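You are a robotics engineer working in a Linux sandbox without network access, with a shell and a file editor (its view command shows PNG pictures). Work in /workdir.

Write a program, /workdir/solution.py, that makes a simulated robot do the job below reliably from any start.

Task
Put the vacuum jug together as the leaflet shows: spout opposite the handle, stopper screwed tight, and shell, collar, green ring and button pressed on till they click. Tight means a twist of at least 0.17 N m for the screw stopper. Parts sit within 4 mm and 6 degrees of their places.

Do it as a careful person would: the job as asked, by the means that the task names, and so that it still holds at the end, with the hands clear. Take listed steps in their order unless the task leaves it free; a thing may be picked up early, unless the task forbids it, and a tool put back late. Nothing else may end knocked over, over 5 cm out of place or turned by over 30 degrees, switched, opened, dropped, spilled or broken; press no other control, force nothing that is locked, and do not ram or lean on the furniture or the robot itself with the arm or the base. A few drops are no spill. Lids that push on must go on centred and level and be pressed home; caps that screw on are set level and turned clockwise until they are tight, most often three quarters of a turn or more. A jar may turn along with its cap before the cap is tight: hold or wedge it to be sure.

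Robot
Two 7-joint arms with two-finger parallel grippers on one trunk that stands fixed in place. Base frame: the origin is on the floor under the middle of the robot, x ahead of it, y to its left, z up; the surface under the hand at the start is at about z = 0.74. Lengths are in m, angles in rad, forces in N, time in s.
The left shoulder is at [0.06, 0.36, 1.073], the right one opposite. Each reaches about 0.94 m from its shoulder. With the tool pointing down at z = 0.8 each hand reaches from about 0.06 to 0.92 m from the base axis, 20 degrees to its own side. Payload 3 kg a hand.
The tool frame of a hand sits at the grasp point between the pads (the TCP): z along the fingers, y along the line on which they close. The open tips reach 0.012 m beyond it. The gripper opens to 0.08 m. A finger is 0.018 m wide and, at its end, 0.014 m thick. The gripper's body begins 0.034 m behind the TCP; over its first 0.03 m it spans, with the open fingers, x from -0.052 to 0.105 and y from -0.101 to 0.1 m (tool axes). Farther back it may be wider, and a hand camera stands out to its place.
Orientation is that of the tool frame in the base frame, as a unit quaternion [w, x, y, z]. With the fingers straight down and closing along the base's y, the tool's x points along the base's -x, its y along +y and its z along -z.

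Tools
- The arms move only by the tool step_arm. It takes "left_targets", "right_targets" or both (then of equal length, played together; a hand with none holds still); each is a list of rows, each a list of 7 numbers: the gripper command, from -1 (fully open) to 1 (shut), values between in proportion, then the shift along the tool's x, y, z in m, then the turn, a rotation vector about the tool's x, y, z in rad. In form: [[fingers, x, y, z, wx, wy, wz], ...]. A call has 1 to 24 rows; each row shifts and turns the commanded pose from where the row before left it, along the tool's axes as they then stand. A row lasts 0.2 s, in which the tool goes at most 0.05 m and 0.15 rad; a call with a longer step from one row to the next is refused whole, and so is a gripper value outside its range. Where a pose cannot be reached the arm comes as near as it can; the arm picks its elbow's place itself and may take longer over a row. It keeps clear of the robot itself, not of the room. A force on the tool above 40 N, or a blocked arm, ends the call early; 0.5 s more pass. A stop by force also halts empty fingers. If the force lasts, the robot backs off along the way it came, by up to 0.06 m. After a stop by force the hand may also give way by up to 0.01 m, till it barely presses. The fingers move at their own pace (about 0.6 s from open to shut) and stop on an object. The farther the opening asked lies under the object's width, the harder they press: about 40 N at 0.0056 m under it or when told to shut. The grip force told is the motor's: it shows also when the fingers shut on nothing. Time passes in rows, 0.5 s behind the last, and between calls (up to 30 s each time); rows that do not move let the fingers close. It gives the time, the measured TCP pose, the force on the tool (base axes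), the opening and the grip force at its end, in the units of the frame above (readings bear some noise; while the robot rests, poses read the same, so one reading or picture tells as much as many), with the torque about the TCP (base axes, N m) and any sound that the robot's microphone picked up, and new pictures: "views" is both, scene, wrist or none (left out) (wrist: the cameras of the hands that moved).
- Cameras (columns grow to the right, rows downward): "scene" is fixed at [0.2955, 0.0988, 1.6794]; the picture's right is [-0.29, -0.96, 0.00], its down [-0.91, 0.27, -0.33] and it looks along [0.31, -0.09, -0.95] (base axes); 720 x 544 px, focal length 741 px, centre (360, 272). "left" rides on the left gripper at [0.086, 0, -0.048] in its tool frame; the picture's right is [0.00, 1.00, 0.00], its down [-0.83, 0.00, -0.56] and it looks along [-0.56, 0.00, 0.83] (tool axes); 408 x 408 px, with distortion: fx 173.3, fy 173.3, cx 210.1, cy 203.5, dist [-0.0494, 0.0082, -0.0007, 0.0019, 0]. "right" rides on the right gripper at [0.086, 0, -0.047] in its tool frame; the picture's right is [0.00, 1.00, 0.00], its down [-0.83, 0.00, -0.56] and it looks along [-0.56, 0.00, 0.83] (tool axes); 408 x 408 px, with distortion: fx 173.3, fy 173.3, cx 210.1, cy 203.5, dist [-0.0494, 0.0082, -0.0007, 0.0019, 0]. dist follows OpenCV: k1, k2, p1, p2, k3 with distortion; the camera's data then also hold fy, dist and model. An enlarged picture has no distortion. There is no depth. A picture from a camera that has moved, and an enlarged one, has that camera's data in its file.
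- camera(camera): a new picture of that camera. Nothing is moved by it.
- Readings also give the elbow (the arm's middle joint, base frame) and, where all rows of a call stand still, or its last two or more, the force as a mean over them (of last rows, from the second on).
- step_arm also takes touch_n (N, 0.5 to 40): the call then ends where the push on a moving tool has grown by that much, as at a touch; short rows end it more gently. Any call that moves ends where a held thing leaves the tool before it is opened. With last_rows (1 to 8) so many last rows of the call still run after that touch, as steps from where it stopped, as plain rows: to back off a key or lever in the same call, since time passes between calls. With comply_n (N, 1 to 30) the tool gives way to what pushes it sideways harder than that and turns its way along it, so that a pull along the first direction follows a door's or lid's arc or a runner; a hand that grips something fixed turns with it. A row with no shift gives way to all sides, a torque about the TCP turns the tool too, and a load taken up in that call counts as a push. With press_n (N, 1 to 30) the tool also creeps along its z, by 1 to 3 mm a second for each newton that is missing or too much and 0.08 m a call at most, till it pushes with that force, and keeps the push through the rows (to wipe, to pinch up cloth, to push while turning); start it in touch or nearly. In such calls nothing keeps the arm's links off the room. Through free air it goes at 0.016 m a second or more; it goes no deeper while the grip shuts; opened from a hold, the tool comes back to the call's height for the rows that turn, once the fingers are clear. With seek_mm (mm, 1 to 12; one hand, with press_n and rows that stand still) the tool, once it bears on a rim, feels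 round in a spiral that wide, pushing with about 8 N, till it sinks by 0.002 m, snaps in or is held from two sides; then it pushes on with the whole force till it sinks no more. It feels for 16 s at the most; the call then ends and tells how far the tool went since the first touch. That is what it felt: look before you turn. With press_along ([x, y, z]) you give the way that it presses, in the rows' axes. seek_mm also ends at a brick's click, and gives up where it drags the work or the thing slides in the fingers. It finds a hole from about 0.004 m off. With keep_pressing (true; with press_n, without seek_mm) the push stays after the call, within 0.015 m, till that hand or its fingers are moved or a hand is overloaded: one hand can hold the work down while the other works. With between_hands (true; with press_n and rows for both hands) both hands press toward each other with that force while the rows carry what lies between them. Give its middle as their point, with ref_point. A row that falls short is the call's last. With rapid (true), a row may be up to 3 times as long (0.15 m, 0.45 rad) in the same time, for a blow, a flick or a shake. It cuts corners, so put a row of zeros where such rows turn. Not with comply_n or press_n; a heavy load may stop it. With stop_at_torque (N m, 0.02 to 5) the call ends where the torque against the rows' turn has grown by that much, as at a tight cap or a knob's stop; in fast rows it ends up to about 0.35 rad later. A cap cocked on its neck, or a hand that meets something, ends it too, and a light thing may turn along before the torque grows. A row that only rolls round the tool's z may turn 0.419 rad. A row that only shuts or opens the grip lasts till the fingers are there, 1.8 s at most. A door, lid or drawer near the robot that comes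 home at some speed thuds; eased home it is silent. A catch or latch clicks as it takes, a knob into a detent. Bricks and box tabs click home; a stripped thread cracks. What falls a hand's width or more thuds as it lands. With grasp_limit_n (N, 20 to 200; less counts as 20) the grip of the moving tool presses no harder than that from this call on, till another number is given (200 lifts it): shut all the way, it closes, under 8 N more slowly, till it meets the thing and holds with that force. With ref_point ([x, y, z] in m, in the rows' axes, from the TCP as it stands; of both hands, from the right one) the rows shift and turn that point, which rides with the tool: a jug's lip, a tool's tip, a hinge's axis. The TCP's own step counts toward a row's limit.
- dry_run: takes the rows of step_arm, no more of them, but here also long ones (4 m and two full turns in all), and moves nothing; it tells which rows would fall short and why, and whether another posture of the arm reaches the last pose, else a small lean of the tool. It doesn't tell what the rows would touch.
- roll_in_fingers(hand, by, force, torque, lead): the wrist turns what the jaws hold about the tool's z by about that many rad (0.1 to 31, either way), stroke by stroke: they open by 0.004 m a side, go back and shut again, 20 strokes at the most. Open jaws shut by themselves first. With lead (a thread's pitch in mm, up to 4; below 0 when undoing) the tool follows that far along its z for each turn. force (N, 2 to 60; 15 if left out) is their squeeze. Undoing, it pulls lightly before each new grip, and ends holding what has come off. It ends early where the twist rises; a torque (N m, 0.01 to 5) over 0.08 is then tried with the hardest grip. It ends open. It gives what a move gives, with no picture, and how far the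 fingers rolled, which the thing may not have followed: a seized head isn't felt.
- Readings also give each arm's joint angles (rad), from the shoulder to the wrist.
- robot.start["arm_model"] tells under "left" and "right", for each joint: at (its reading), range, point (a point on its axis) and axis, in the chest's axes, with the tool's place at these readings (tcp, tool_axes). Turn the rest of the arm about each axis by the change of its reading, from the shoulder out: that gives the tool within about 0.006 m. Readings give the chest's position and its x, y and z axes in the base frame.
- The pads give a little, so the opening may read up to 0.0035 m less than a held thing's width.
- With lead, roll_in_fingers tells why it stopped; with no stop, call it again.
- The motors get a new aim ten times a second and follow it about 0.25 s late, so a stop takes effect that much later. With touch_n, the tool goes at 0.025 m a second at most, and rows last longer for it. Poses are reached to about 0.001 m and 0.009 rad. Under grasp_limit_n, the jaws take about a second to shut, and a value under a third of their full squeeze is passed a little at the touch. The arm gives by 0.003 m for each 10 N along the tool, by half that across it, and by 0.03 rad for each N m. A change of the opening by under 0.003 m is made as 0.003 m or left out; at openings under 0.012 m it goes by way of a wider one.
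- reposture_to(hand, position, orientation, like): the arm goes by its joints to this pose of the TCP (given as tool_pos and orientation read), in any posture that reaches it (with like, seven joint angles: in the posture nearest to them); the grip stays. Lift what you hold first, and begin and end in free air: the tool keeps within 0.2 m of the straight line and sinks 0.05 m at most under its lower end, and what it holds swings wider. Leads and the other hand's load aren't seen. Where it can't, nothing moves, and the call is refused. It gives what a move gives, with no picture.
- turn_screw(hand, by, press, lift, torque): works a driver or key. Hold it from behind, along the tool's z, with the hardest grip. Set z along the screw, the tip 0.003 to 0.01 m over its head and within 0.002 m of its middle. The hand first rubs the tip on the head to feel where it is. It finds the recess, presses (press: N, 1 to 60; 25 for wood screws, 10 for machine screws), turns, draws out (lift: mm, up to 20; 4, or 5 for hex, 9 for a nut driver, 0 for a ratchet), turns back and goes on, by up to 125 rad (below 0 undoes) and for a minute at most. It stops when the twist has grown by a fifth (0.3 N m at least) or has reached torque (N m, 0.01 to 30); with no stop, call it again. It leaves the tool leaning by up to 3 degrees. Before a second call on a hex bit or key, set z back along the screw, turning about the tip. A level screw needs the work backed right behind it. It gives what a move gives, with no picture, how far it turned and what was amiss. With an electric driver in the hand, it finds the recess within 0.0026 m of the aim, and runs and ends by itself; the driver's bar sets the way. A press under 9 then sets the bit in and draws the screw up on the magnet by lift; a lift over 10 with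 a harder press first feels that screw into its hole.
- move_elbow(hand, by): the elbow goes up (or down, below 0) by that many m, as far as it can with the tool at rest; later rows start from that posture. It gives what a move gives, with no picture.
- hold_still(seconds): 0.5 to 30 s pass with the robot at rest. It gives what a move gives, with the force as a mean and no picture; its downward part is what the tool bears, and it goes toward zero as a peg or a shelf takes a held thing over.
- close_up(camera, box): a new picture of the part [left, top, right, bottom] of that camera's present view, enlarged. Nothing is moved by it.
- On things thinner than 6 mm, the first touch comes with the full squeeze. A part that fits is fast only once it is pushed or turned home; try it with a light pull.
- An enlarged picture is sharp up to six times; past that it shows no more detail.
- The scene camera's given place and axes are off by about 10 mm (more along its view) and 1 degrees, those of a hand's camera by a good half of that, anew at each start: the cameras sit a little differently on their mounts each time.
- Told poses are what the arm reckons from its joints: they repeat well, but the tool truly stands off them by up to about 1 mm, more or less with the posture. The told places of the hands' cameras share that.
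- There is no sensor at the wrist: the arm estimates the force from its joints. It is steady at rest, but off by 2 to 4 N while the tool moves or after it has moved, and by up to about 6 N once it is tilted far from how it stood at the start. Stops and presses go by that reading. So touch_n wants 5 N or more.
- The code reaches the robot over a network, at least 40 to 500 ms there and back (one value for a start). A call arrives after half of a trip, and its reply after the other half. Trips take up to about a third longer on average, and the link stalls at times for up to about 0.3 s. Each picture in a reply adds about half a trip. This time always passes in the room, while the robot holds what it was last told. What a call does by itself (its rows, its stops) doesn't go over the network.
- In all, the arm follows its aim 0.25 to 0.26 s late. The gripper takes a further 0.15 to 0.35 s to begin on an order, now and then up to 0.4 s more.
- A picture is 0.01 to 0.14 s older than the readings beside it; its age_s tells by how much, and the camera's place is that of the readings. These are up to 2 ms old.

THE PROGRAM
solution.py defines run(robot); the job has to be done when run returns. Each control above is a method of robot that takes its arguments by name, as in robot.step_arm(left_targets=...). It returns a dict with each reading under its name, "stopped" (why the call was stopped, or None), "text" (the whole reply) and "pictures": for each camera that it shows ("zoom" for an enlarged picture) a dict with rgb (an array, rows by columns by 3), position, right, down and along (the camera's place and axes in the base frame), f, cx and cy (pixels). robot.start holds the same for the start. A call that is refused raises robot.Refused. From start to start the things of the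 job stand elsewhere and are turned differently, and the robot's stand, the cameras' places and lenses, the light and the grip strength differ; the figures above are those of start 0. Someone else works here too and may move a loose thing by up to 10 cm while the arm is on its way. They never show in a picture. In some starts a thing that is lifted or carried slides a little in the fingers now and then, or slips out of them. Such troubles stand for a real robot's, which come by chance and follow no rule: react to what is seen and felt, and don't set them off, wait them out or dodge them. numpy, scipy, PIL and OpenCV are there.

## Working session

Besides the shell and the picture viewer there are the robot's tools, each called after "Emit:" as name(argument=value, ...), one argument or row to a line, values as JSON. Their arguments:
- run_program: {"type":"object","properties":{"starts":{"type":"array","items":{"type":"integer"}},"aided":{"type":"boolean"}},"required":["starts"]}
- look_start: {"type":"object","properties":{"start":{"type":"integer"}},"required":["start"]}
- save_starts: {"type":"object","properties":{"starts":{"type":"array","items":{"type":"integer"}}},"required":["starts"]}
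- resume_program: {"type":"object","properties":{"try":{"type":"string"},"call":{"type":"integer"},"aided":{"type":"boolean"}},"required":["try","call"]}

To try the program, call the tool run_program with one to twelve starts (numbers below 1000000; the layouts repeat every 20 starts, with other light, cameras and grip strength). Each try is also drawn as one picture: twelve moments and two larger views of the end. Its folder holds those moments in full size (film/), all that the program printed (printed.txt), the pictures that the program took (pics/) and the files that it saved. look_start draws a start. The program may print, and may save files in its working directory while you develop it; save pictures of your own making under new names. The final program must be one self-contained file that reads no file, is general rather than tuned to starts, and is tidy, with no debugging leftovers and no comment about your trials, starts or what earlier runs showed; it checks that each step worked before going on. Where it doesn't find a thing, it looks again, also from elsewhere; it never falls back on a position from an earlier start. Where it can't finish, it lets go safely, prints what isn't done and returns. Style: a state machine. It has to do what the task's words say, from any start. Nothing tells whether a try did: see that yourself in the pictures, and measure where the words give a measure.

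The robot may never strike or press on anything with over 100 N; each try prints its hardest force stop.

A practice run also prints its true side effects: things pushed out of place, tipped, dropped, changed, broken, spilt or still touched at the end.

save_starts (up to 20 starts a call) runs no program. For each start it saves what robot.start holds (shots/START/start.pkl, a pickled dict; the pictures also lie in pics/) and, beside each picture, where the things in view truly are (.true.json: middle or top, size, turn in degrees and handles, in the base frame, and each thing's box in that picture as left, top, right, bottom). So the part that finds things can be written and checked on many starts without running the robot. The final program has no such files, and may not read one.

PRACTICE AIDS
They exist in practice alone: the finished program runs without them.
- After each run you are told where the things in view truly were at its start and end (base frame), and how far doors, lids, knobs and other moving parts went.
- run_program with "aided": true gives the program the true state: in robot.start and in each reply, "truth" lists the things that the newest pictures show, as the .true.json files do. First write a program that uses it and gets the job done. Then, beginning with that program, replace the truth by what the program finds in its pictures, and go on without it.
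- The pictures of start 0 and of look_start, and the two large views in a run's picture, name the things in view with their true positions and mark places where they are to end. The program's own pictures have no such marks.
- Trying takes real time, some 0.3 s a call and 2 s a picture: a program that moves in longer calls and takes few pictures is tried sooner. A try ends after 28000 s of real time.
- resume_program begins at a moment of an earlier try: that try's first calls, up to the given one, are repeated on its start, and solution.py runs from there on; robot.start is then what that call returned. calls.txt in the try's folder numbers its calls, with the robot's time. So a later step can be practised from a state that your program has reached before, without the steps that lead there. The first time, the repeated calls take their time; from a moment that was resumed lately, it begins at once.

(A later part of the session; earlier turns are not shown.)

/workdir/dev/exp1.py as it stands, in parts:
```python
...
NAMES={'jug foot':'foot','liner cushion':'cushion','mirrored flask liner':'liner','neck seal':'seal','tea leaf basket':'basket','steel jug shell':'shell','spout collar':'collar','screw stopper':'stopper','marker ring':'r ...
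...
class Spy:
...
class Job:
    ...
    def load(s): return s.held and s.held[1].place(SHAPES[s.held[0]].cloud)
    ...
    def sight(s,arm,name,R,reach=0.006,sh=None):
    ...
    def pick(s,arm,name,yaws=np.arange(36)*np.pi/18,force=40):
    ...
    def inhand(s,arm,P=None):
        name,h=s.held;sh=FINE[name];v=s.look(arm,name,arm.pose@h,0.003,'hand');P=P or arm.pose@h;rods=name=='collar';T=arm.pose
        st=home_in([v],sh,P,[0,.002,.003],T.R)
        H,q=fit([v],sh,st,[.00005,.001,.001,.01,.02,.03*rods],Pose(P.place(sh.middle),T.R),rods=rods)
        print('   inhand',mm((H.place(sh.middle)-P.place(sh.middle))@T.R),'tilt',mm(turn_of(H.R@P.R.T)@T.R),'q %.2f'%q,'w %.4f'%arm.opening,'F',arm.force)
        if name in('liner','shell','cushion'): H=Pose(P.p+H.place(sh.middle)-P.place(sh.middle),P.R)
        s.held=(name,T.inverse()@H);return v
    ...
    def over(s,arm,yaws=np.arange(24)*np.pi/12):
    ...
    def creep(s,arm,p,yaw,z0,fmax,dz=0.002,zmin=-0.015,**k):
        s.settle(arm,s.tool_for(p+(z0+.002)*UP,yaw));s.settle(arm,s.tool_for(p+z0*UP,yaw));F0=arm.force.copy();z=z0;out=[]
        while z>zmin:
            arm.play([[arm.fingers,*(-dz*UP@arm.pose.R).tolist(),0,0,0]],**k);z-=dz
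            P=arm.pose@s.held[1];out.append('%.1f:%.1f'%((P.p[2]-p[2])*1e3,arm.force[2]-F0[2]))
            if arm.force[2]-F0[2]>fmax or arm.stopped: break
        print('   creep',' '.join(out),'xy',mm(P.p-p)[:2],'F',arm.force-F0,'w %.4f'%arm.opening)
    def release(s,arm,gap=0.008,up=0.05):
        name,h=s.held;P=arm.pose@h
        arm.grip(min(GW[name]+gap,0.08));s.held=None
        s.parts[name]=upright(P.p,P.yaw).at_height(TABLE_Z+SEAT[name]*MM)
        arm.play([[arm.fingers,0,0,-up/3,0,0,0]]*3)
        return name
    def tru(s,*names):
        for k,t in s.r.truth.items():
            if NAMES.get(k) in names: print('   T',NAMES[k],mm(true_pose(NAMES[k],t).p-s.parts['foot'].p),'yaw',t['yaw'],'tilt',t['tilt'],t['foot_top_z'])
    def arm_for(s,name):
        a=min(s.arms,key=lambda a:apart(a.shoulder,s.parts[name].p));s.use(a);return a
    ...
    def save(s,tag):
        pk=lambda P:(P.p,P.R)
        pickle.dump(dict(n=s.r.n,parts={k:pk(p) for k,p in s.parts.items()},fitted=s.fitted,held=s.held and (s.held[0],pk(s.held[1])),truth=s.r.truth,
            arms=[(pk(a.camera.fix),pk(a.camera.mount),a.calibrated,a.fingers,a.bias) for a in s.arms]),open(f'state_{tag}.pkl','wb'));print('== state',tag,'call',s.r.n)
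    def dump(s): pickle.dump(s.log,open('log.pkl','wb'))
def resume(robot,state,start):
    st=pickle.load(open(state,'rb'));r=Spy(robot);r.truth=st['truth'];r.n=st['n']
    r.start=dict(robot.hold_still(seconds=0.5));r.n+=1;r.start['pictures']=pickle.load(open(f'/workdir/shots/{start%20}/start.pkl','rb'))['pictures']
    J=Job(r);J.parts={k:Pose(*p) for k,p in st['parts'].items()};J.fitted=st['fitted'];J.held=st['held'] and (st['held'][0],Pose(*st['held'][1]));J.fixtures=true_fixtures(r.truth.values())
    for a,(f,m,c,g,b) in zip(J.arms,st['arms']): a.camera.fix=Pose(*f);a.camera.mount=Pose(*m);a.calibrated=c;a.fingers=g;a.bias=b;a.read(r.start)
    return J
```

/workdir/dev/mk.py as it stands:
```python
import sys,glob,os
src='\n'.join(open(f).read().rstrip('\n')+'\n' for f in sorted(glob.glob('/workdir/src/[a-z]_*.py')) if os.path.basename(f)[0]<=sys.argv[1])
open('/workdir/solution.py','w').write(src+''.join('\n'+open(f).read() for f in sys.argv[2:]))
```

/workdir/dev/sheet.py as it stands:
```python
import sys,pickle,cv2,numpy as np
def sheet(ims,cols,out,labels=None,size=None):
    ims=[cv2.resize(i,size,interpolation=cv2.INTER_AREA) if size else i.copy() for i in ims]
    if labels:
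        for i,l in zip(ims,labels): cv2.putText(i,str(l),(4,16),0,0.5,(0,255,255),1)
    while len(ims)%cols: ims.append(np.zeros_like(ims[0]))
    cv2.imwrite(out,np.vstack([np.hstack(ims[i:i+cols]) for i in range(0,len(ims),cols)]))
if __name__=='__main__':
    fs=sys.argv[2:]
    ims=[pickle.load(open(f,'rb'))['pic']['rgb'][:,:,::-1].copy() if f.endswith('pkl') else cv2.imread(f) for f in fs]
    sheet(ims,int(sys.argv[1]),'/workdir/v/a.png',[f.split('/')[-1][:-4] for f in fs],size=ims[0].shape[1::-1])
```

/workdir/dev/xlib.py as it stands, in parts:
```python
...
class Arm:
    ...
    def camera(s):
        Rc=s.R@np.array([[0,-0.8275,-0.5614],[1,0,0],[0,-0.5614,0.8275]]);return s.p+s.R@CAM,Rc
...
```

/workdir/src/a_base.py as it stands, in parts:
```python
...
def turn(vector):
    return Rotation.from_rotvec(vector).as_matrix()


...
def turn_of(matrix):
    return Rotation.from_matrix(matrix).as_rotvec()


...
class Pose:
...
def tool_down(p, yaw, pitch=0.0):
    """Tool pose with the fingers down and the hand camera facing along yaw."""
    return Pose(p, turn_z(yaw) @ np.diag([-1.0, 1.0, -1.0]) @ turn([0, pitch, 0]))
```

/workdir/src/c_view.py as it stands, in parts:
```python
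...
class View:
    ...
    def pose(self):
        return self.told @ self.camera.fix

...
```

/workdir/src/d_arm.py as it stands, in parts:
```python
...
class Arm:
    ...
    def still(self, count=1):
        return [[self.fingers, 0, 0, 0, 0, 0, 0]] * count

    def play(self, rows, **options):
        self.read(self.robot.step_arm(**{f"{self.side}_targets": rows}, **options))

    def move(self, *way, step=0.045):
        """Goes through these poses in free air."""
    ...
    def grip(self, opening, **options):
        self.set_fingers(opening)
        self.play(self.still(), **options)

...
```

View /workdir/runs/018_start1/film.png

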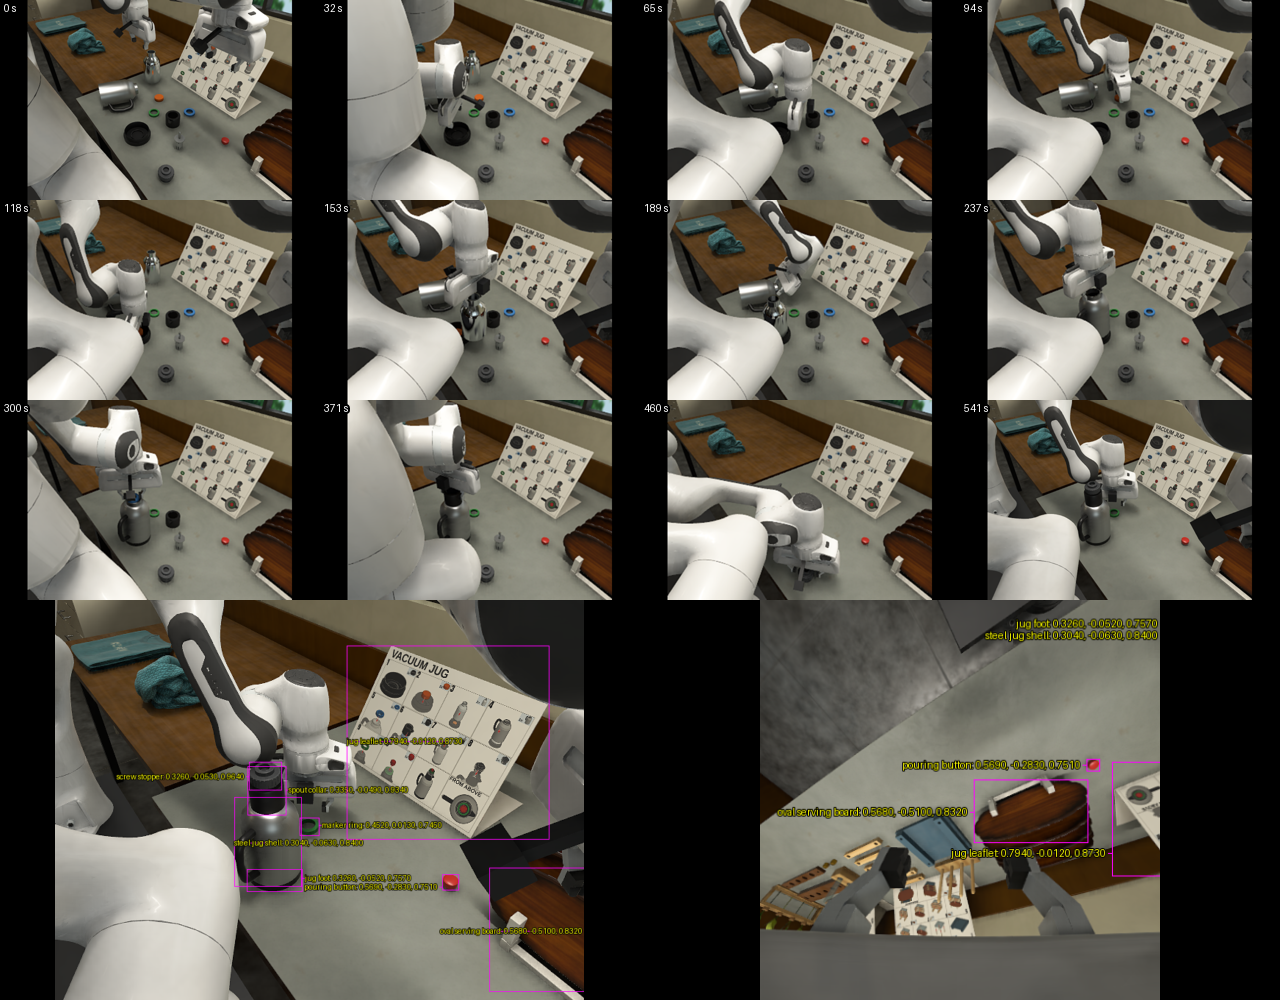

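```bash
cd /workdir && sed -n '40,68p' runs/018_start1/printed.txt | cut -c1-220; echo; sed -n '40,70p' runs/018_start5/printed.txt | cut -c1-260; cd dev; python3 - <<'EOF'
from harness import *
ims=[cv2.imread(f) for f in ['../runs/018_start1/film/10_460s.png','../runs/018_start1/film/08_300s.png']+sorted(glob.glob('../runs/018_start5/film/*'))[8:12]]
print(ims[0].shape);sheet(ims,3,'/workdir/v/a.png',['']*6)
EOF
```

```text
   top shell [-0.34  0.07  0.06] q 0.96 h 0.093
   both [0.02 0.06 0.28] z 0.28 q 0.82
   inhand [ 0.02 -0.33 -0.07] tilt [-2.04 -0.66  0.  ] q 0.93 w 0.0515 F [-0.1 -2.  -0.4]
   held [ -0.04  -0.64 167.39]
   inhand [ 0.02  0.01 -0.  ] tilt [-2.22 -0.63 -0.  ] q 0.92 w 0.0515 F [ 0.4 -1.1 -3.9]
   skirt [-0.01  0.27  0.  ] q 0.89
   top liner [-0.15  0.85 -0.04] q 0.88 h 0.234
   liner off [  0.06   0.82 185.  ]
   inhand [ 0.03 -0.03  0.49] tilt [-2.75  5.57  0.  ] q 0.88 w 0.0511 F [ 0.3 -1.4 -1.7]
   skirt [0.07 1.04 0.  ] q 0.93
   inhand [ 0.02 -0.01 -0.01] tilt [-0.33 -0.52  0.  ] q 0.92 w 0.0511 F [-0.5 -1.1 -1.3]
   skirt [-0.03  0.05  0.  ] q 0.93 foot [ 0.02 -0.38 -0.  ] q 0.89
== state hover call 132
   skirt [ 0.03  0.02 -0.  ] q 0.97 foot [ 0.17 -0.32 -0.  ] q 0.87
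   z 0.783 bottom [-0.6   0.47 43.12] neck [0.   0.23] [ 0.5 -0.9 -0.5]
   skirt [-0.02  0.01 -0.  ] q 0.97 foot [ 0.13 -0.29 -0.  ] q 0.86
   z 0.78 bottom [ 0.27 -0.98 39.93] neck [-0.31 -0.41] [ 0.  -1.9 -0.3]
   skirt [ 0.01 -0.01  0.  ] q 0.97 foot [-0.12 -0.41 -0.  ] q 0.86
   z 0.778 bottom [-0.05  0.71 38.22] neck [0.08 0.35] [-0.5 -2.  -0.8]
   skirt [ 0.01 -0.01  0.  ] q 0.97 foot [-0.2  -0.35 -0.  ] q 0.87
   z 0.777 bottom [-0.58 -0.09 36.7 ] neck [-0.52 -0.44] [-0.4 -2.3 -0.3]
   creep 16.9:-0.3 16.4:2.3 16.2:7.7 15.9:10.9 [-1.8  2.  10.9]
   inhand [ 0.02  0.   -0.2 ] tilt [ 6.18  7.7  -0.  ] q 0.89 w 0.0511 F [-2.2 -0.3 10.6]
   T foot [ 0.21 -0.1   0.  ] yaw 61.0 tilt 0 [0.74, 0.774]
   T liner [ 1.21 -0.1  20.  ] yaw -60.0 tilt 0 [0.76, 0.925]
   T shell [ 1.42  0.25 32.  ] yaw 25.0 tilt 1 [0.772, 0.942]
== state shell call 149
   travel err [3.24 0.45 1.14] None
pick seal right yaw 3.14 gap 0.010 call 150

   inhand [ 0.01 -0.18 -0.15] tilt [-1.36  0.71  0.  ] q 0.97 w 0.0513 F [ 0.4 -1.9  1.3]
   held [  0.89  -0.   168.37]
   inhand [ 0.01 -0.01 -0.  ] tilt [-1.4  0.9  0. ] q 0.96 w 0.0513 F [ 0.9 -2.1 -1.6]
   skirt [-0.23  0.08  0.  ] q 0.97
   top liner [-0.25  0.04 -0.12] q 0.86 h 0.225
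   liner off [ -0.69  -0.11 185.  ]
   inhand [ 0.04 -0.03  0.8 ] tilt [1.66 7.38 0.  ] q 0.96 w 0.0513 F [ 0.4 -0.5 -1.9]
   skirt [-1.04  0.78  0.01] q 0.93
   inhand [ 0.04  0.01 -0.03] tilt [ 0.45  0.22 -0.  ] q 0.96 w 0.0513 F [-0.9 -2.3 -0.1]
   skirt [-0.01  0.02 -0.  ] q 0.79 foot [ 0.11 -0.12 -0.  ] q 0.86
== state hover call 128
   skirt [-0.02  0.01 -0.  ] q 0.90 foot [-0.24 -0.17 -0.  ] q 0.87
   z 0.783 bottom [-0.95 -0.71 42.85] neck [-0.41 -0.13] [ 0.3 -2.9 -0.3]
   skirt [-0.01 -0.   -0.  ] q 0.89 foot [ 0.2   0.05 -0.  ] q 0.88
   z 0.78 bottom [-0.32  0.63 40.01] neck [0.14 0.08] [ 0.6 -3.5 -0.4]
   skirt [0.01 0.01 0.  ] q 0.88 foot [ 0.09 -0.06 -0.  ] q 0.81
   z 0.778 bottom [ 1.26  0.33 38.33] neck [0.32 0.11] [ 0.3 -3.6 -0.7]
   skirt [ 0.01 -0.    0.  ] q 0.92 foot [-0.04 -0.07 -0.  ] q 0.76
   z 0.777 bottom [ 0.76 -1.03 36.46] neck [ 0.17 -0.19] [ 2.  -4.1  0. ]
     # 153 step_arm ['heard: snap'] ["left joints allow a turn about the tool's z of", 'heard']
   creep 16.5:0.5 15.2:-0.2 13.3:0.2 11.4:0.7 8.4:-0.1 6.7:-0.1 5.2:-0.1 3.2:-0.9 1.3:-0.5 -0.1:1.8 -0.2:6.1 -0.2:9.5 -0.4:14.0 -0.5:18.4 -1.8:19.7 -2.8:21.2 -3.2:21.9 -3.4:3.1 [-4.5  4.1  3.1]
   inhand [ 0.02  0.01 -2.09] tilt [ 0.18  7.34 -0.  ] q 0.77 w 0.0510 F [-2.5  0.   3.1]
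   T foot [1.46 0.48 0.  ] yaw 1.0 tilt 0 [0.74, 0.774]
   T liner [ 0.46  0.48 21.  ] yaw 59.0 tilt 0 [0.761, 0.925]
   T shell [ 0.86  0.3  16.  ] yaw 54.0 tilt 0 [0.756, 0.924]
== state shell call 159
pick seal left yaw 5.93 gap 0.012 call 159
   top seal [-0.55 -0.41 -0.45] q 0.97 h 0.244
   both [ 0.02  0.01 -0.23] z -0.23 q 0.90
   inhand [-0.01  0.88  0.09] tilt [-2.3  -2.83  0.  ] q 0.37 w 0.0428 F [-1.   0.2  3.4]
   held [-0.03  1.18 20.12]
(400, 640, 3)
```

View /workdir/v/a.png

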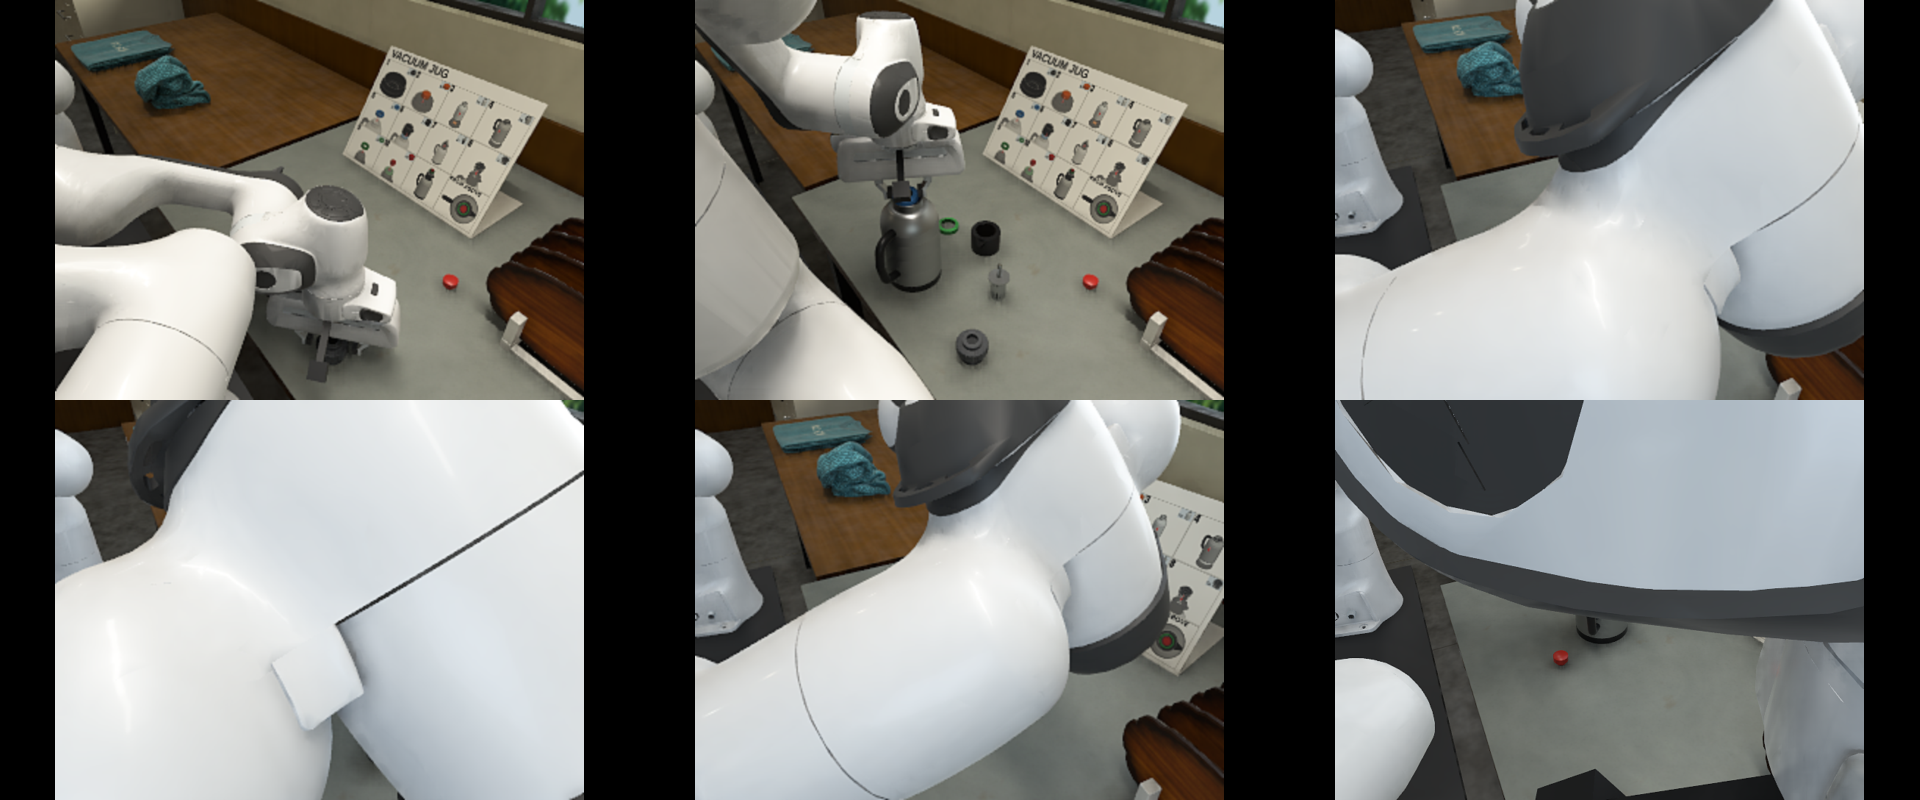

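```bash
cd /workdir && cat > dev/r3.py <<'EOF'
def run(robot):
    J=Job(Spy(robot));L,A=J.arms;out=[]
    J.fixtures=np.zeros((1,3))
    L.move(tool_down([.45,.1,.98],0.6));L.move(tool_down([.45,.1,.96],0.6))
    C=L.pose
    def step(tag,d,w=(0,0,0),stills=0):
        nonlocal C
        row=[-1,*(np.array(d)*1e-3@C.R).tolist(),*(np.array(w)*1e-3@C.R).tolist()]
        L.play([row]+L.still(stills));C=C@Pose(row[1:4],turn(row[4:]))
        out.append((tag,d,w,(L.pose.p-C.p)*1e3,turn_of(L.pose.R@C.R.T)*1e3,L.force.copy(),L.moment.copy()))
    for i in range(5): step('still',(0,0,0))
    for i in range(8): step('down',(0,0,-2))
    for i in range(4): step('up',(0,0,2))
    for ax in (0,1):
        for sg in (1,-1):
            for i in range(8): step('lat',np.eye(3)[ax]*sg*0.3)
    for ax in (0,1):
        for sg in (1,-1):
            for i in range(6): step('rot',(0,0,0),np.eye(3)[ax]*sg*3)
    for i in range(6): step('down2',(0,0,-2),stills=2)
    for i in range(8): step('peck',(0,0,2*(-1)**i))
    for i in range(6): step('roll',(0,0,0),(0,0,-100))
    for i in range(6): step('roll2',(0,0,0),(0,0,-100),stills=3)
    pickle.dump(out,open('servo.pkl','wb'))
EOF
python3 dev/mk.py e dev/exp1.py dev/r3.py
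```

```text
(no output)
```

Emit:
run_program(
  starts=[1,5],
  aided=true,
)

```text
start 1: the program ran to its end; ended at 121 s after 101 calls; force stops 0; side effects: none; picture: runs/019_start1/film.png
truly, at the start (base frame, m): jug foot middle [0.324, -0.055, 0.757], turned 61.0 degrees; liner cushion middle [0.53, 0.083, 0.748], turned 151.0 degrees; mirrored flask liner middle [0.599, 0.24, 0.822], turned -15.0 degrees; neck seal middle [0.575, -0.079, 0.747], turned 168.0 degrees; tea leaf basket middle [0.416, -0.197, 0.781], turned 159.0 degrees; steel jug shell middle [0.371, 0.163, 0.781], turned 72.0 degrees; spout collar middle [0.472, -0.087, 0.763], turned -145.0 degrees; screw stopper middle [0.304, -0.266, 0.762], turned 76.0 degrees; marker ring middle [0.452, 0.013, 0.745], turned 79.0 degrees; pouring button middle [0.569, -0.283, 0.751], turned 155.0 degrees; oval serving board middle [0.568, -0.51, 0.832], turned -90.0 degrees; jug leaflet middle [0.794, -0.012, 0.873], turned -89.0 degrees; oval serving board middle [0.626, -0.51, 0.832], turned -90.0 degrees; oval serving board middle [0.684, -0.51, 0.832], turned -90.0 degrees; oval serving board middle [0.742, -0.51, 0.832], turned -90.0 degrees; board holder middle [0.654, -0.51, 0.777], turned -90.0 degrees
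truly, at the end (base frame, m): jug foot middle [0.324, -0.055, 0.757], turned 61.0 degrees; liner cushion middle [0.53, 0.083, 0.748], turned 151.0 degrees; mirrored flask liner middle [0.599, 0.24, 0.822], turned -15.0 degrees; neck seal middle [0.575, -0.079, 0.747], turned 168.0 degrees; tea leaf basket middle [0.416, -0.197, 0.781], turned 159.0 degrees; steel jug shell middle [0.371, 0.163, 0.781], turned 72.0 degrees; spout collar middle [0.472, -0.087, 0.763], turned -145.0 degrees; screw stopper middle [0.304, -0.266, 0.762], turned 76.0 degrees; marker ring middle [0.452, 0.013, 0.745], turned 79.0 degrees; pouring button middle [0.569, -0.283, 0.751], turned 155.0 degrees; jug leaflet middle [0.794, -0.012, 0.873], turned -89.0 degrees; oval serving board middle [0.568, -0.51, 0.832], turned -90.0 degrees; oval serving board middle [0.626, -0.51, 0.832], turned -90.0 degrees; oval serving board middle [0.684, -0.51, 0.832], turned -90.0 degrees; oval serving board middle [0.742, -0.51, 0.832], turned -90.0 degrees; board holder middle [0.654, -0.51, 0.777], turned -90.0 degrees

start 5: the program ran to its end; ended at 85 s after 101 calls; force stops 0; side effects: none; picture: runs/019_start5/film.png
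truly, at the start (base frame, m): jug foot middle [0.491, 0.087, 0.757], turned 1.0 degrees; liner cushion middle [0.622, 0.073, 0.748], turned 16.0 degrees; mirrored flask liner middle [0.518, 0.235, 0.822], turned 73.0 degrees; neck seal middle [0.365, 0.09, 0.747], turned -3.0 degrees; tea leaf basket middle [0.39, -0.106, 0.781], turned -142.0 degrees; steel jug shell middle [0.352, 0.226, 0.781], turned 108.0 degrees; spout collar middle [0.547, -0.042, 0.763], turned -179.0 degrees; screw stopper middle [0.449, -0.221, 0.762], turned 120.0 degrees; marker ring middle [0.301, -0.122, 0.745], turned -171.0 degrees; pouring button middle [0.381, 0.026, 0.751], turned 70.0 degrees; oval serving board middle [0.626, -0.46, 0.832], turned -90.0 degrees; jug leaflet middle [0.82, 0.029, 0.873], turned -75.0 degrees; oval serving board middle [0.684, -0.46, 0.832], turned -90.0 degrees; oval serving board middle [0.568, -0.46, 0.832], turned -90.0 degrees; oval serving board middle [0.742, -0.46, 0.832], turned -90.0 degrees; board holder middle [0.654, -0.46, 0.777], turned -90.0 degrees
truly, at the end (base frame, m): jug foot middle [0.491, 0.087, 0.757], turned 1.0 degrees; liner cushion middle [0.622, 0.073, 0.748], turned 16.0 degrees; mirrored flask liner middle [0.518, 0.235, 0.822], turned 73.0 degrees; neck seal middle [0.365, 0.09, 0.747], turned -3.0 degrees; tea leaf basket middle [0.39, -0.106, 0.781], turned -142.0 degrees; steel jug shell middle [0.352, 0.226, 0.781], turned 108.0 degrees; spout collar middle [0.547, -0.042, 0.763], turned -179.0 degrees; screw stopper middle [0.449, -0.221, 0.762], turned 120.0 degrees; marker ring middle [0.301, -0.122, 0.745], turned -171.0 degrees; pouring button middle [0.381, 0.026, 0.751], turned 70.0 degrees;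 oval serving board middle [0.626, -0.46, 0.832], turned -90.0 degrees; jug leaflet middle [0.82, 0.029, 0.873], turned -75.0 degrees; oval serving board middle [0.684, -0.46, 0.832], turned -90.0 degrees; oval serving board middle [0.568, -0.46, 0.832], turned -90.0 degrees; oval serving board middle [0.742, -0.46, 0.832], turned -90.0 degrees; board holder middle [0.654, -0.46, 0.777], turned -90.0 degrees
```

```bash
cd /workdir && python3 - <<'EOF'
import pickle,numpy as np
np.set_printoptions(suppress=True,precision=1,linewidth=170,floatmode='fixed',sign=' ')
a=pickle.load(open('runs/019_start1/servo.pkl','rb'));b=pickle.load(open('runs/019_start5/servo.pkl','rb'))
for x,y in zip(a,b): print(x[0],*['%g'%v for v in (x[1] if x[0][:2]!='ro' else x[2])],'|',*['%.1f'%v for v in x[3]],'|',*['%.0f'%v for v in x[4]],'| %.1f %.2f ||'%(x[5][2],x[6][2]),*['%.1f'%v for v in y[3]],'|',*['%.0f'%v for v in y[4]],'| %.1f %.2f'%(y[5][2],y[6][2]))
EOF
```

```text
still 0 0 0 | 0.1 0.0 0.1 | 0 0 0 | -0.4 0.14 || 0.0 0.0 0.0 | 0 0 0 | 2.1 0.06
still 0 0 0 | 0.1 0.0 0.1 | 0 0 0 | -0.4 0.14 || 0.0 0.0 0.0 | 0 0 0 | 2.1 0.05
still 0 0 0 | 0.1 0.0 0.1 | 0 0 0 | -0.4 0.14 || 0.0 0.0 0.0 | 0 0 0 | 2.0 0.06
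still 0 0 0 | 0.1 0.0 0.1 | 0 0 0 | -0.4 0.14 || 0.0 0.0 0.0 | 0 0 0 | 2.2 0.06
still 0 0 0 | 0.1 0.0 0.1 | 0 0 0 | -0.6 0.14 || 0.0 0.0 0.0 | 0 0 0 | 2.2 0.06
down 0 0 -2 | 0.0 0.2 0.1 | 0 0 -3 | 1.2 0.08 || -0.1 -0.1 -0.3 | 0 0 0 | 2.5 -0.02
down 0 0 -2 | -0.1 0.1 0.0 | 0 0 -3 | 1.4 0.10 || -0.2 0.1 -0.2 | 0 0 0 | 2.5 0.08
down 0 0 -2 | -0.1 0.0 0.2 | 0 0 -3 | 1.0 0.06 || 0.0 -0.1 0.5 | 0 0 0 | 2.2 -0.02
down 0 0 -2 | 0.0 0.0 -0.1 | 0 0 -3 | 0.5 0.05 || 0.3 -0.2 -0.1 | 0 0 0 | 2.4 0.02
down 0 0 -2 | 0.1 0.1 0.1 | 0 0 -3 | -0.1 0.04 || -0.1 -0.2 -0.1 | 0 0 0 | 2.8 0.00
down 0 0 -2 | 0.1 0.1 0.4 | 0 0 -3 | 0.6 0.07 || 0.3 -0.4 0.4 | 0 0 0 | 3.2 0.13
down 0 0 -2 | -0.1 0.1 0.2 | 0 0 -3 | 0.5 0.05 || 0.2 -0.2 0.2 | 0 0 0 | 2.8 -0.09
down 0 0 -2 | 0.1 0.0 -0.2 | 0 0 -3 | 0.7 0.09 || 0.1 -0.1 0.3 | 0 0 0 | 3.7 0.01
up 0 0 2 | 0.1 0.1 0.2 | 0 0 -3 | -1.8 0.02 || 0.0 -0.1 -0.2 | 0 0 0 | 2.5 -0.02
up 0 0 2 | 0.0 0.1 -0.1 | 0 0 0 | -1.6 0.01 || 0.0 -0.3 0.4 | 0 0 0 | 0.8 0.01
up 0 0 2 | 0.0 0.0 0.1 | 0 0 0 | -0.6 0.10 || 0.1 -0.2 0.6 | 0 0 0 | 0.5 -0.10
up 0 0 2 | 0.1 0.0 0.3 | 0 0 0 | -3.1 0.00 || 0.2 -0.2 -0.5 | 0 0 0 | 0.7 0.02
lat 0.3 0 0 | 0.5 -0.4 0.3 | 0 0 -3 | -1.9 -0.02 || -0.1 -0.2 -0.5 | 0 0 0 | 0.9 0.02
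lat 0.3 0 0 | 0.2 -0.4 0.2 | 0 0 -3 | -2.0 -0.02 || 0.1 -0.4 0.0 | 0 0 0 | 1.1 -0.08
lat 0.3 0 0 | 0.4 0.4 0.2 | 0 0 0 | -0.9 0.00 || -0.2 -0.4 0.2 | 0 0 0 | 1.1 -0.08
lat 0.3 0 0 | 0.1 0.4 0.1 | 0 0 -3 | -0.9 0.00 || 0.2 -0.9 0.1 | 0 0 0 | 0.8 -0.06
lat 0.3 0 0 | 0.7 -0.1 0.3 | 0 0 -3 | -0.6 0.09 || -0.2 -0.9 0.1 | 0 0 0 | 0.9 -0.07
lat 0.3 0 0 | 0.4 -0.1 0.2 | 0 0 -3 | -0.8 0.09 || -0.5 -0.9 0.1 | 0 0 0 | 0.9 -0.05
lat 0.3 0 0 | 0.1 -0.1 0.2 | 0 0 -3 | -0.9 0.09 || -0.8 -0.9 0.1 | 0 0 0 | 0.8 -0.06
lat 0.3 0 0 | -0.2 -0.1 0.2 | 0 0 -3 | -0.7 0.09 || 0.2 -1.3 0.2 | 0 0 0 | 1.1 -0.04
lat -0.3 -0 -0 | 0.1 -0.1 0.2 | 0 0 -3 | -0.5 0.09 || 0.4 -1.3 0.2 | 0 0 0 | 1.2 -0.04
lat -0.3 -0 -0 | 0.4 -0.1 0.2 | 0 0 -3 | -0.6 0.09 || -0.3 -0.6 0.1 | 0 0 0 | 1.5 0.09
lat -0.3 -0 -0 | 0.7 -0.1 0.2 | 0 0 -3 | -0.8 0.10 || 0.1 -0.7 0.1 | 0 0 0 | 1.4 0.10
lat -0.3 -0 -0 | 1.0 -0.1 0.2 | 0 0 -3 | -0.8 0.10 || 0.4 -0.7 0.1 | 0 0 0 | 1.5 0.09
lat -0.3 -0 -0 | 0.5 0.3 0.1 | 0 0 0 | -1.4 0.15 || 0.7 -0.6 0.1 | 0 0 0 | 1.5 0.10
lat -0.3 -0 -0 | 0.9 0.3 0.1 | 0 0 -3 | -1.6 0.15 || -0.1 -0.4 0.3 | 0 0 0 | 1.8 -0.05
lat -0.3 -0 -0 | 0.5 -0.5 0.1 | 0 0 -3 | -0.3 0.06 || 0.3 -0.5 0.3 | 0 0 0 | 1.7 -0.05
lat -0.3 -0 -0 | 0.8 -0.4 0.1 | 0 0 -3 | -0.3 0.07 || 0.6 -0.5 0.3 | 0 0 0 | 1.6 -0.05
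lat 0 0.3 0 | 0.1 0.1 0.1 | 0 0 0 | -1.3 0.09 || 0.6 -0.8 0.3 | 0 0 0 | 1.6 -0.06
lat 0 0.3 0 | 0.5 0.4 0.2 | 0 0 0 | -0.8 0.19 || 0.6 -1.1 0.3 | 0 0 0 | 1.6 -0.05
lat 0 0.3 0 | 0.5 0.1 0.2 | 0 0 -3 | -0.7 0.19 || 0.6 -1.4 0.3 | 0 0 0 | 1.6 -0.05
lat 0 0.3 0 | 0.5 -0.2 0.2 | 0 0 -3 | -0.7 0.18 || 0.0 -0.3 0.2 | 0 0 0 | 1.0 0.03
lat 0 0.3 0 | 0.5 -0.5 0.2 | 0 0 -3 | -0.8 0.18 || 0.1 -0.7 0.2 | 0 0 0 | 0.9 0.04
lat 0 0.3 0 | 1.2 0.0 0.3 | 0 0 0 | 0.3 0.08 || 0.1 -1.0 0.2 | 0 0 0 | 1.0 0.04
lat 0 0.3 0 | 1.2 -0.4 0.3 | 0 0 -3 | 0.4 0.08 || 0.5 -0.2 0.1 | 0 0 0 | 1.3 0.12
lat 0 0.3 0 | 1.2 -0.7 0.3 | 0 0 -3 | 0.1 0.08 || 0.5 -0.5 0.2 | 0 0 0 | 1.3 0.13
lat -0 -0.3 -0 | 1.2 -0.4 0.3 | 0 0 -3 | 0.2 0.08 || 0.4 -0.2 0.2 | 0 0 0 | 1.3 0.12
lat -0 -0.3 -0 | 1.2 -0.1 0.3 | 0 0 -3 | 0.1 0.08 || 0.0 -1.1 0.0 | 0 0 0 | 0.7 -0.05
lat -0 -0.3 -0 | 1.2 0.2 0.3 | 0 0 -3 | 0.3 0.08 || 0.0 -0.7 -0.1 | 0 0 0 | 0.7 -0.06
lat -0 -0.3 -0 | 0.5 -0.3 0.2 | 0 0 -3 | 0.5 0.17 || 0.0 -0.4 0.0 | 0 0 0 | 0.7 -0.05
lat -0 -0.3 -0 | 0.6 0.1 0.2 | 0 0 -3 | 0.5 0.17 || 0.0 -0.1 0.0 | 0 0 0 | 0.8 -0.06
lat -0 -0.3 -0 | 0.6 0.4 0.2 | 0 0 -3 | 0.5 0.17 || 0.4 -0.8 0.2 | 0 0 0 | 0.1 0.06
lat -0 -0.3 -0 | 0.6 0.7 0.2 | 0 0 -3 | 0.6 0.17 || 0.4 -0.4 0.0 | 0 0 0 | 0.1 0.05
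lat -0 -0.3 -0 | -0.3 0.0 0.1 | 0 0 -3 | -0.9 0.14 || 0.4 -0.2 0.1 | 0 0 0 | 0.1 0.06
rot 3 0 0 | -0.2 0.1 0.2 | -3 0 -3 | -0.7 0.13 || 0.4 -0.2 0.1 | -3 -0 -0 | 0.1 0.05
rot 3 0 0 | -0.2 0.1 0.2 | -6 0 -3 | -0.8 0.13 || 0.4 -0.3 0.1 | 3 -1 -3 | -0.8 -0.02
rot 3 0 0 | -0.2 0.1 0.2 | -9 0 -3 | -0.9 0.13 || 0.4 -0.2 0.0 | -0 -1 -0 | -0.6 -0.03
rot 3 0 0 | 1.1 -0.3 0.4 | -3 -1 -3 | -0.1 0.06 || 0.4 -0.3 0.1 | -3 -1 -0 | -0.8 -0.03
rot 3 0 0 | 1.0 -0.2 0.3 | -6 -1 -3 | 0.1 0.07 || 0.4 -0.4 0.1 | 2 -7 -0 | -0.5 -0.03
rot 3 0 0 | 1.0 -0.2 0.3 | -9 -1 -3 | -0.1 0.07 || 0.4 -0.4 0.0 | -1 -7 -0 | -0.4 -0.03
rot -3 -0 -0 | 1.0 -0.2 0.3 | -6 -1 -3 | 0.0 0.07 || 0.4 -0.3 0.1 | 2 -7 -0 | -0.5 -0.03
rot -3 -0 -0 | 1.0 -0.2 0.3 | -3 -1 -3 | 0.1 0.06 || 0.4 -0.3 0.1 | 5 -7 -0 | -0.5 -0.03
rot -3 -0 -0 | 1.0 -0.2 0.3 | -0 -1 -2 | -0.2 0.06 || 0.4 -0.2 0.0 | -0 -1 -0 | 0.4 0.05
rot -3 -0 -0 | 1.0 -0.2 0.3 | 3 -1 -2 | -0.2 0.06 || 0.4 -0.2 0.1 | 3 -1 -0 | 0.3 0.03
rot -3 -0 -0 | 0.7 0.2 0.0 | -7 -1 -1 | 0.3 0.07 || 0.4 -0.3 0.1 | 6 -1 -0 | 0.3 0.03
rot -3 -0 -0 | 0.7 0.1 0.1 | -3 -3 -3 | 0.5 0.07 || 0.5 -0.1 0.0 | -0 -0 -1 | 1.1 0.16
rot 0 3 0 | 0.7 0.1 0.1 | -3 -6 -3 | 0.5 0.07 || 0.5 -0.1 0.1 | -0 -3 -1 | 1.1 0.16
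rot 0 3 0 | 0.8 0.1 0.2 | 1 -2 -2 | -1.3 0.06 || 0.4 -0.2 0.1 | -0 -6 -1 | 1.0 0.16
rot 0 3 0 | 0.9 0.2 0.1 | -5 2 -2 | -1.7 0.16 || 0.5 -0.2 0.3 | 4 -1 -1 | 0.9 -0.12
rot 0 3 0 | 0.9 0.2 0.1 | -5 -1 -2 | -1.7 0.17 || 0.5 -0.2 0.1 | 4 -4 -1 | 0.9 -0.13
rot 0 3 0 | 0.9 0.2 0.1 | -5 -4 -2 | -1.7 0.18 || 0.6 -0.2 0.1 | 4 -7 -1 | 1.0 -0.13
rot 0 3 0 | 0.8 0.2 0.2 | -2 0 -2 | 0.3 0.13 || 0.0 0.0 0.2 | -0 -3 -2 | 1.9 0.04
rot -0 -3 -0 | 0.8 0.2 0.2 | -1 1 -2 | 0.5 0.13 || 0.0 0.0 0.2 | -0 -0 -2 | 1.9 0.04
rot -0 -3 -0 | 0.7 0.2 0.0 | -5 -1 -2 | -0.5 0.08 || 0.0 0.0 0.2 | -0 3 -2 | 1.8 0.04
rot -0 -3 -0 | 0.4 0.2 0.3 | -5 2 -2 | -0.5 0.07 || -0.3 -0.3 0.2 | -2 -1 -2 | 1.9 -0.10
rot -0 -3 -0 | 0.4 0.2 0.3 | -5 5 -2 | -0.3 0.08 || -0.1 -0.3 0.3 | -2 2 -2 | 1.9 -0.10
rot -0 -3 -0 | 0.3 0.1 0.3 | 1 1 -2 | 0.3 0.08 || -0.1 -0.3 0.3 | -2 5 -2 | 1.9 -0.11
rot -0 -3 -0 | 0.1 0.2 0.3 | -3 -3 -3 | 0.6 0.04 || -0.4 -0.4 0.3 | 1 -4 -3 | 1.8 0.04
down2 0 0 -2 | 0.5 0.2 0.2 | -3 -3 -3 | 2.6 0.13 || -0.3 -0.4 0.3 | 1 -4 -3 | 1.7 -0.04
down2 0 0 -2 | 0.4 0.1 -0.2 | -3 -3 -3 | 1.5 0.07 || -0.3 -0.4 0.3 | 1 -4 -3 | 1.5 -0.04
down2 0 0 -2 | 0.5 0.1 0.5 | -3 -3 -3 | -0.1 0.15 || -0.1 -0.4 0.5 | 1 -4 -3 | 2.1 0.04
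down2 0 0 -2 | 0.5 0.0 0.6 | -3 -3 -3 | 1.7 0.09 || -0.1 -0.4 0.3 | 1 -4 -3 | 2.7 -0.05
down2 0 0 -2 | 0.5 0.1 0.4 | -3 -3 -3 | 0.6 0.21 || -0.1 -0.6 -0.1 | 1 -4 -3 | 2.0 -0.06
down2 0 0 -2 | 0.4 0.0 0.3 | -3 -3 -3 | 2.0 0.17 || -0.1 -0.6 0.0 | 1 -4 -3 | 2.7 0.05
peck 0 0 2 | 0.7 -0.1 0.5 | -5 -4 -3 | 0.7 -0.06 || -0.1 -0.4 0.2 | 1 -4 -3 | 1.4 -0.09
peck 0 0 -2 | 0.6 0.1 0.4 | -3 -3 -3 | 1.1 -0.04 || -0.1 -0.4 0.1 | 1 -4 -3 | 1.4 0.05
peck 0 0 2 | 0.6 0.0 0.5 | -5 -4 -3 | -0.7 -0.02 || 0.0 -0.5 0.2 | 1 -4 -3 | 1.2 -0.11
peck 0 0 -2 | 0.4 -0.1 0.1 | -3 -3 -3 | -0.4 -0.02 || -0.2 -0.6 0.2 | 1 -4 -3 | 2.7 -0.05
peck 0 0 2 | 0.5 0.0 0.1 | -5 -4 -3 | -0.4 -0.09 || -0.2 -0.4 0.2 | 1 -4 -3 | 1.5 -0.04
peck 0 0 -2 | 0.6 0.0 0.3 | -3 -3 -3 | 0.0 0.07 || -0.1 -0.7 0.0 | 1 -4 -3 | 1.5 0.08
peck 0 0 2 | 0.5 -0.1 0.3 | -5 -4 -3 | -1.8 0.12 || -0.2 -0.5 0.0 | 1 -4 -3 | -0.5 0.05
peck 0 0 -2 | 0.4 0.1 -0.1 | -3 -3 -3 | 1.0 0.13 || -0.2 -0.5 -0.3 | 1 -4 -3 | 0.2 -0.04
roll 0 0 -100 | 0.5 0.1 0.1 | -3 -3 4 | 0.6 -0.03 || -0.2 -0.5 -0.2 | 1 -6 -4 | 1.7 0.03
roll 0 0 -100 | 0.5 0.1 0.1 | -4 -0 -2 | 1.9 0.13 || -0.1 -0.5 -0.2 | 1 -6 3 | 1.3 0.02
roll 0 0 -100 | 0.6 0.2 0.1 | -5 -0 -2 | 0.2 0.04 || -0.1 -0.5 -0.3 | 0 -6 -2 | 0.4 0.08
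roll 0 0 -100 | 0.6 0.2 0.1 | -5 0 -3 | 0.7 0.07 || -0.1 -0.4 -0.3 | -0 -4 -5 | 0.3 0.06
roll 0 0 -100 | 0.6 0.3 0.1 | -7 1 1 | -0.6 0.06 || -0.1 -0.4 -0.3 | -1 -3 0 | 0.7 0.04
roll 0 0 -100 | 0.7 0.3 0.1 | -7 1 -1 | 0.4 0.16 || -0.1 -0.4 -0.3 | -1 -3 0 | 1.9 0.08
roll2 0 0 -100 | 0.7 0.4 0.1 | -4 1 -1 | -1.4 0.19 || -0.1 -0.4 -0.3 | -1 -3 -2 | 2.2 0.17
roll2 0 0 -100 | 0.7 0.4 0.1 | -4 4 2 | -0.8 0.08 || 0.0 -0.3 -0.3 | -2 -3 -2 | 1.0 0.07
roll2 0 0 -100 | 0.7 0.4 0.1 | -4 2 2 | 0.9 0.21 || 0.0 -0.3 -0.3 | -2 -2 1 | 1.1 -0.05
roll2 0 0 -100 | 0.7 0.4 0.1 | -3 4 0 | 1.0 -0.11 || 0.0 -0.3 -0.3 | -2 -2 0 | 2.0 -0.01
roll2 0 0 -100 | 0.8 0.5 0.1 | -2 4 -0 | -0.5 0.13 || 0.0 -0.2 -0.3 | -2 -2 -1 | 1.2 0.12
roll2 0 0 -100 | 0.9 0.5 0.0 | -7 -0 -0 | 0.2 0.02 || 0.0 -0.2 -0.3 | -2 -2 2 | 0.2 -0.08
```

```bash
cd /workdir && grep -n "^32[5-9]\|^33[0-9]" runs/018_start5/calls.txt; cat > dev/r4.py <<'EOF'
def yaws(J,L):
    J.r.camera(camera=L.side);return ' '.join('%s %.0f'%(NAMES[k][:3],t['yaw'])+(' z%.3f'%t['foot_top_z'][0] if 'stop' in k else '') for k,t in J.r.truth.items() if NAMES.get(k) in('stopper','collar','shell','foot'))
def run(robot):
    J=resume(robot,'/workdir/runs/018_start5/state_screwed.pkl',5)
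    try:
        L=J.arms[1];print(L.pose.p,L.force,L.opening,yaws(J,L))
        L.grip(0.062);L.play([[L.fingers,0,0,0,0,0,-0.4]]*12);print(L.force,L.moment);f0=L.force.copy()
        L.grip(0,grasp_limit_n=20);print('w',L.opening,L.force,yaws(J,L));tot=0
        for i in range(20):
            L.play([[1,0,0,0.00015,0,0,0.2]]);tot+=0.2
            print('%.1f z%.1f m%.2f F%.1f'%(tot,L.pose.p[2]*1e3,L.moment[2],L.force[2]),yaws(J,L))
        J.fitted.append(J.release(L));J.sight(L,'stopper',L.pose.R);J.tru('stopper','collar','shell','basket');J.save('tight')
        L=J.arm_for('ring');J.pick(L,'ring',force=200);p,yaw=J.over(L);J.creep(L,p,yaw,0.012,30,dz=0.0015,zmin=-0.015);J.inhand(L);J.tru('ring');J.fitted.append(J.release(L));J.sight(L,'stopper',L.pose.R);J.tru('ring');J.save('ring')
    finally: J.dump()
EOF
python3 dev/mk.py e dev/exp1.py dev/r4.py
```

```text
325:325 370.6 s camera
326:326 371.4 s step_arm
327:327 372.1 s step_arm
328:328 373.1 s step_arm
329:329 373.8 s step_arm
330:330 373.9 s camera
331:331 374.7 s step_arm
332:332 375.4 s step_arm
333:333 376.2 s step_arm
334:334 377.0 s step_arm
335:335 377.0 s camera
336:336 379.0 s step_arm
337:337 380.1 s step_arm
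338:338 381.9 s step_arm
339:339 382.0 s close_up
```

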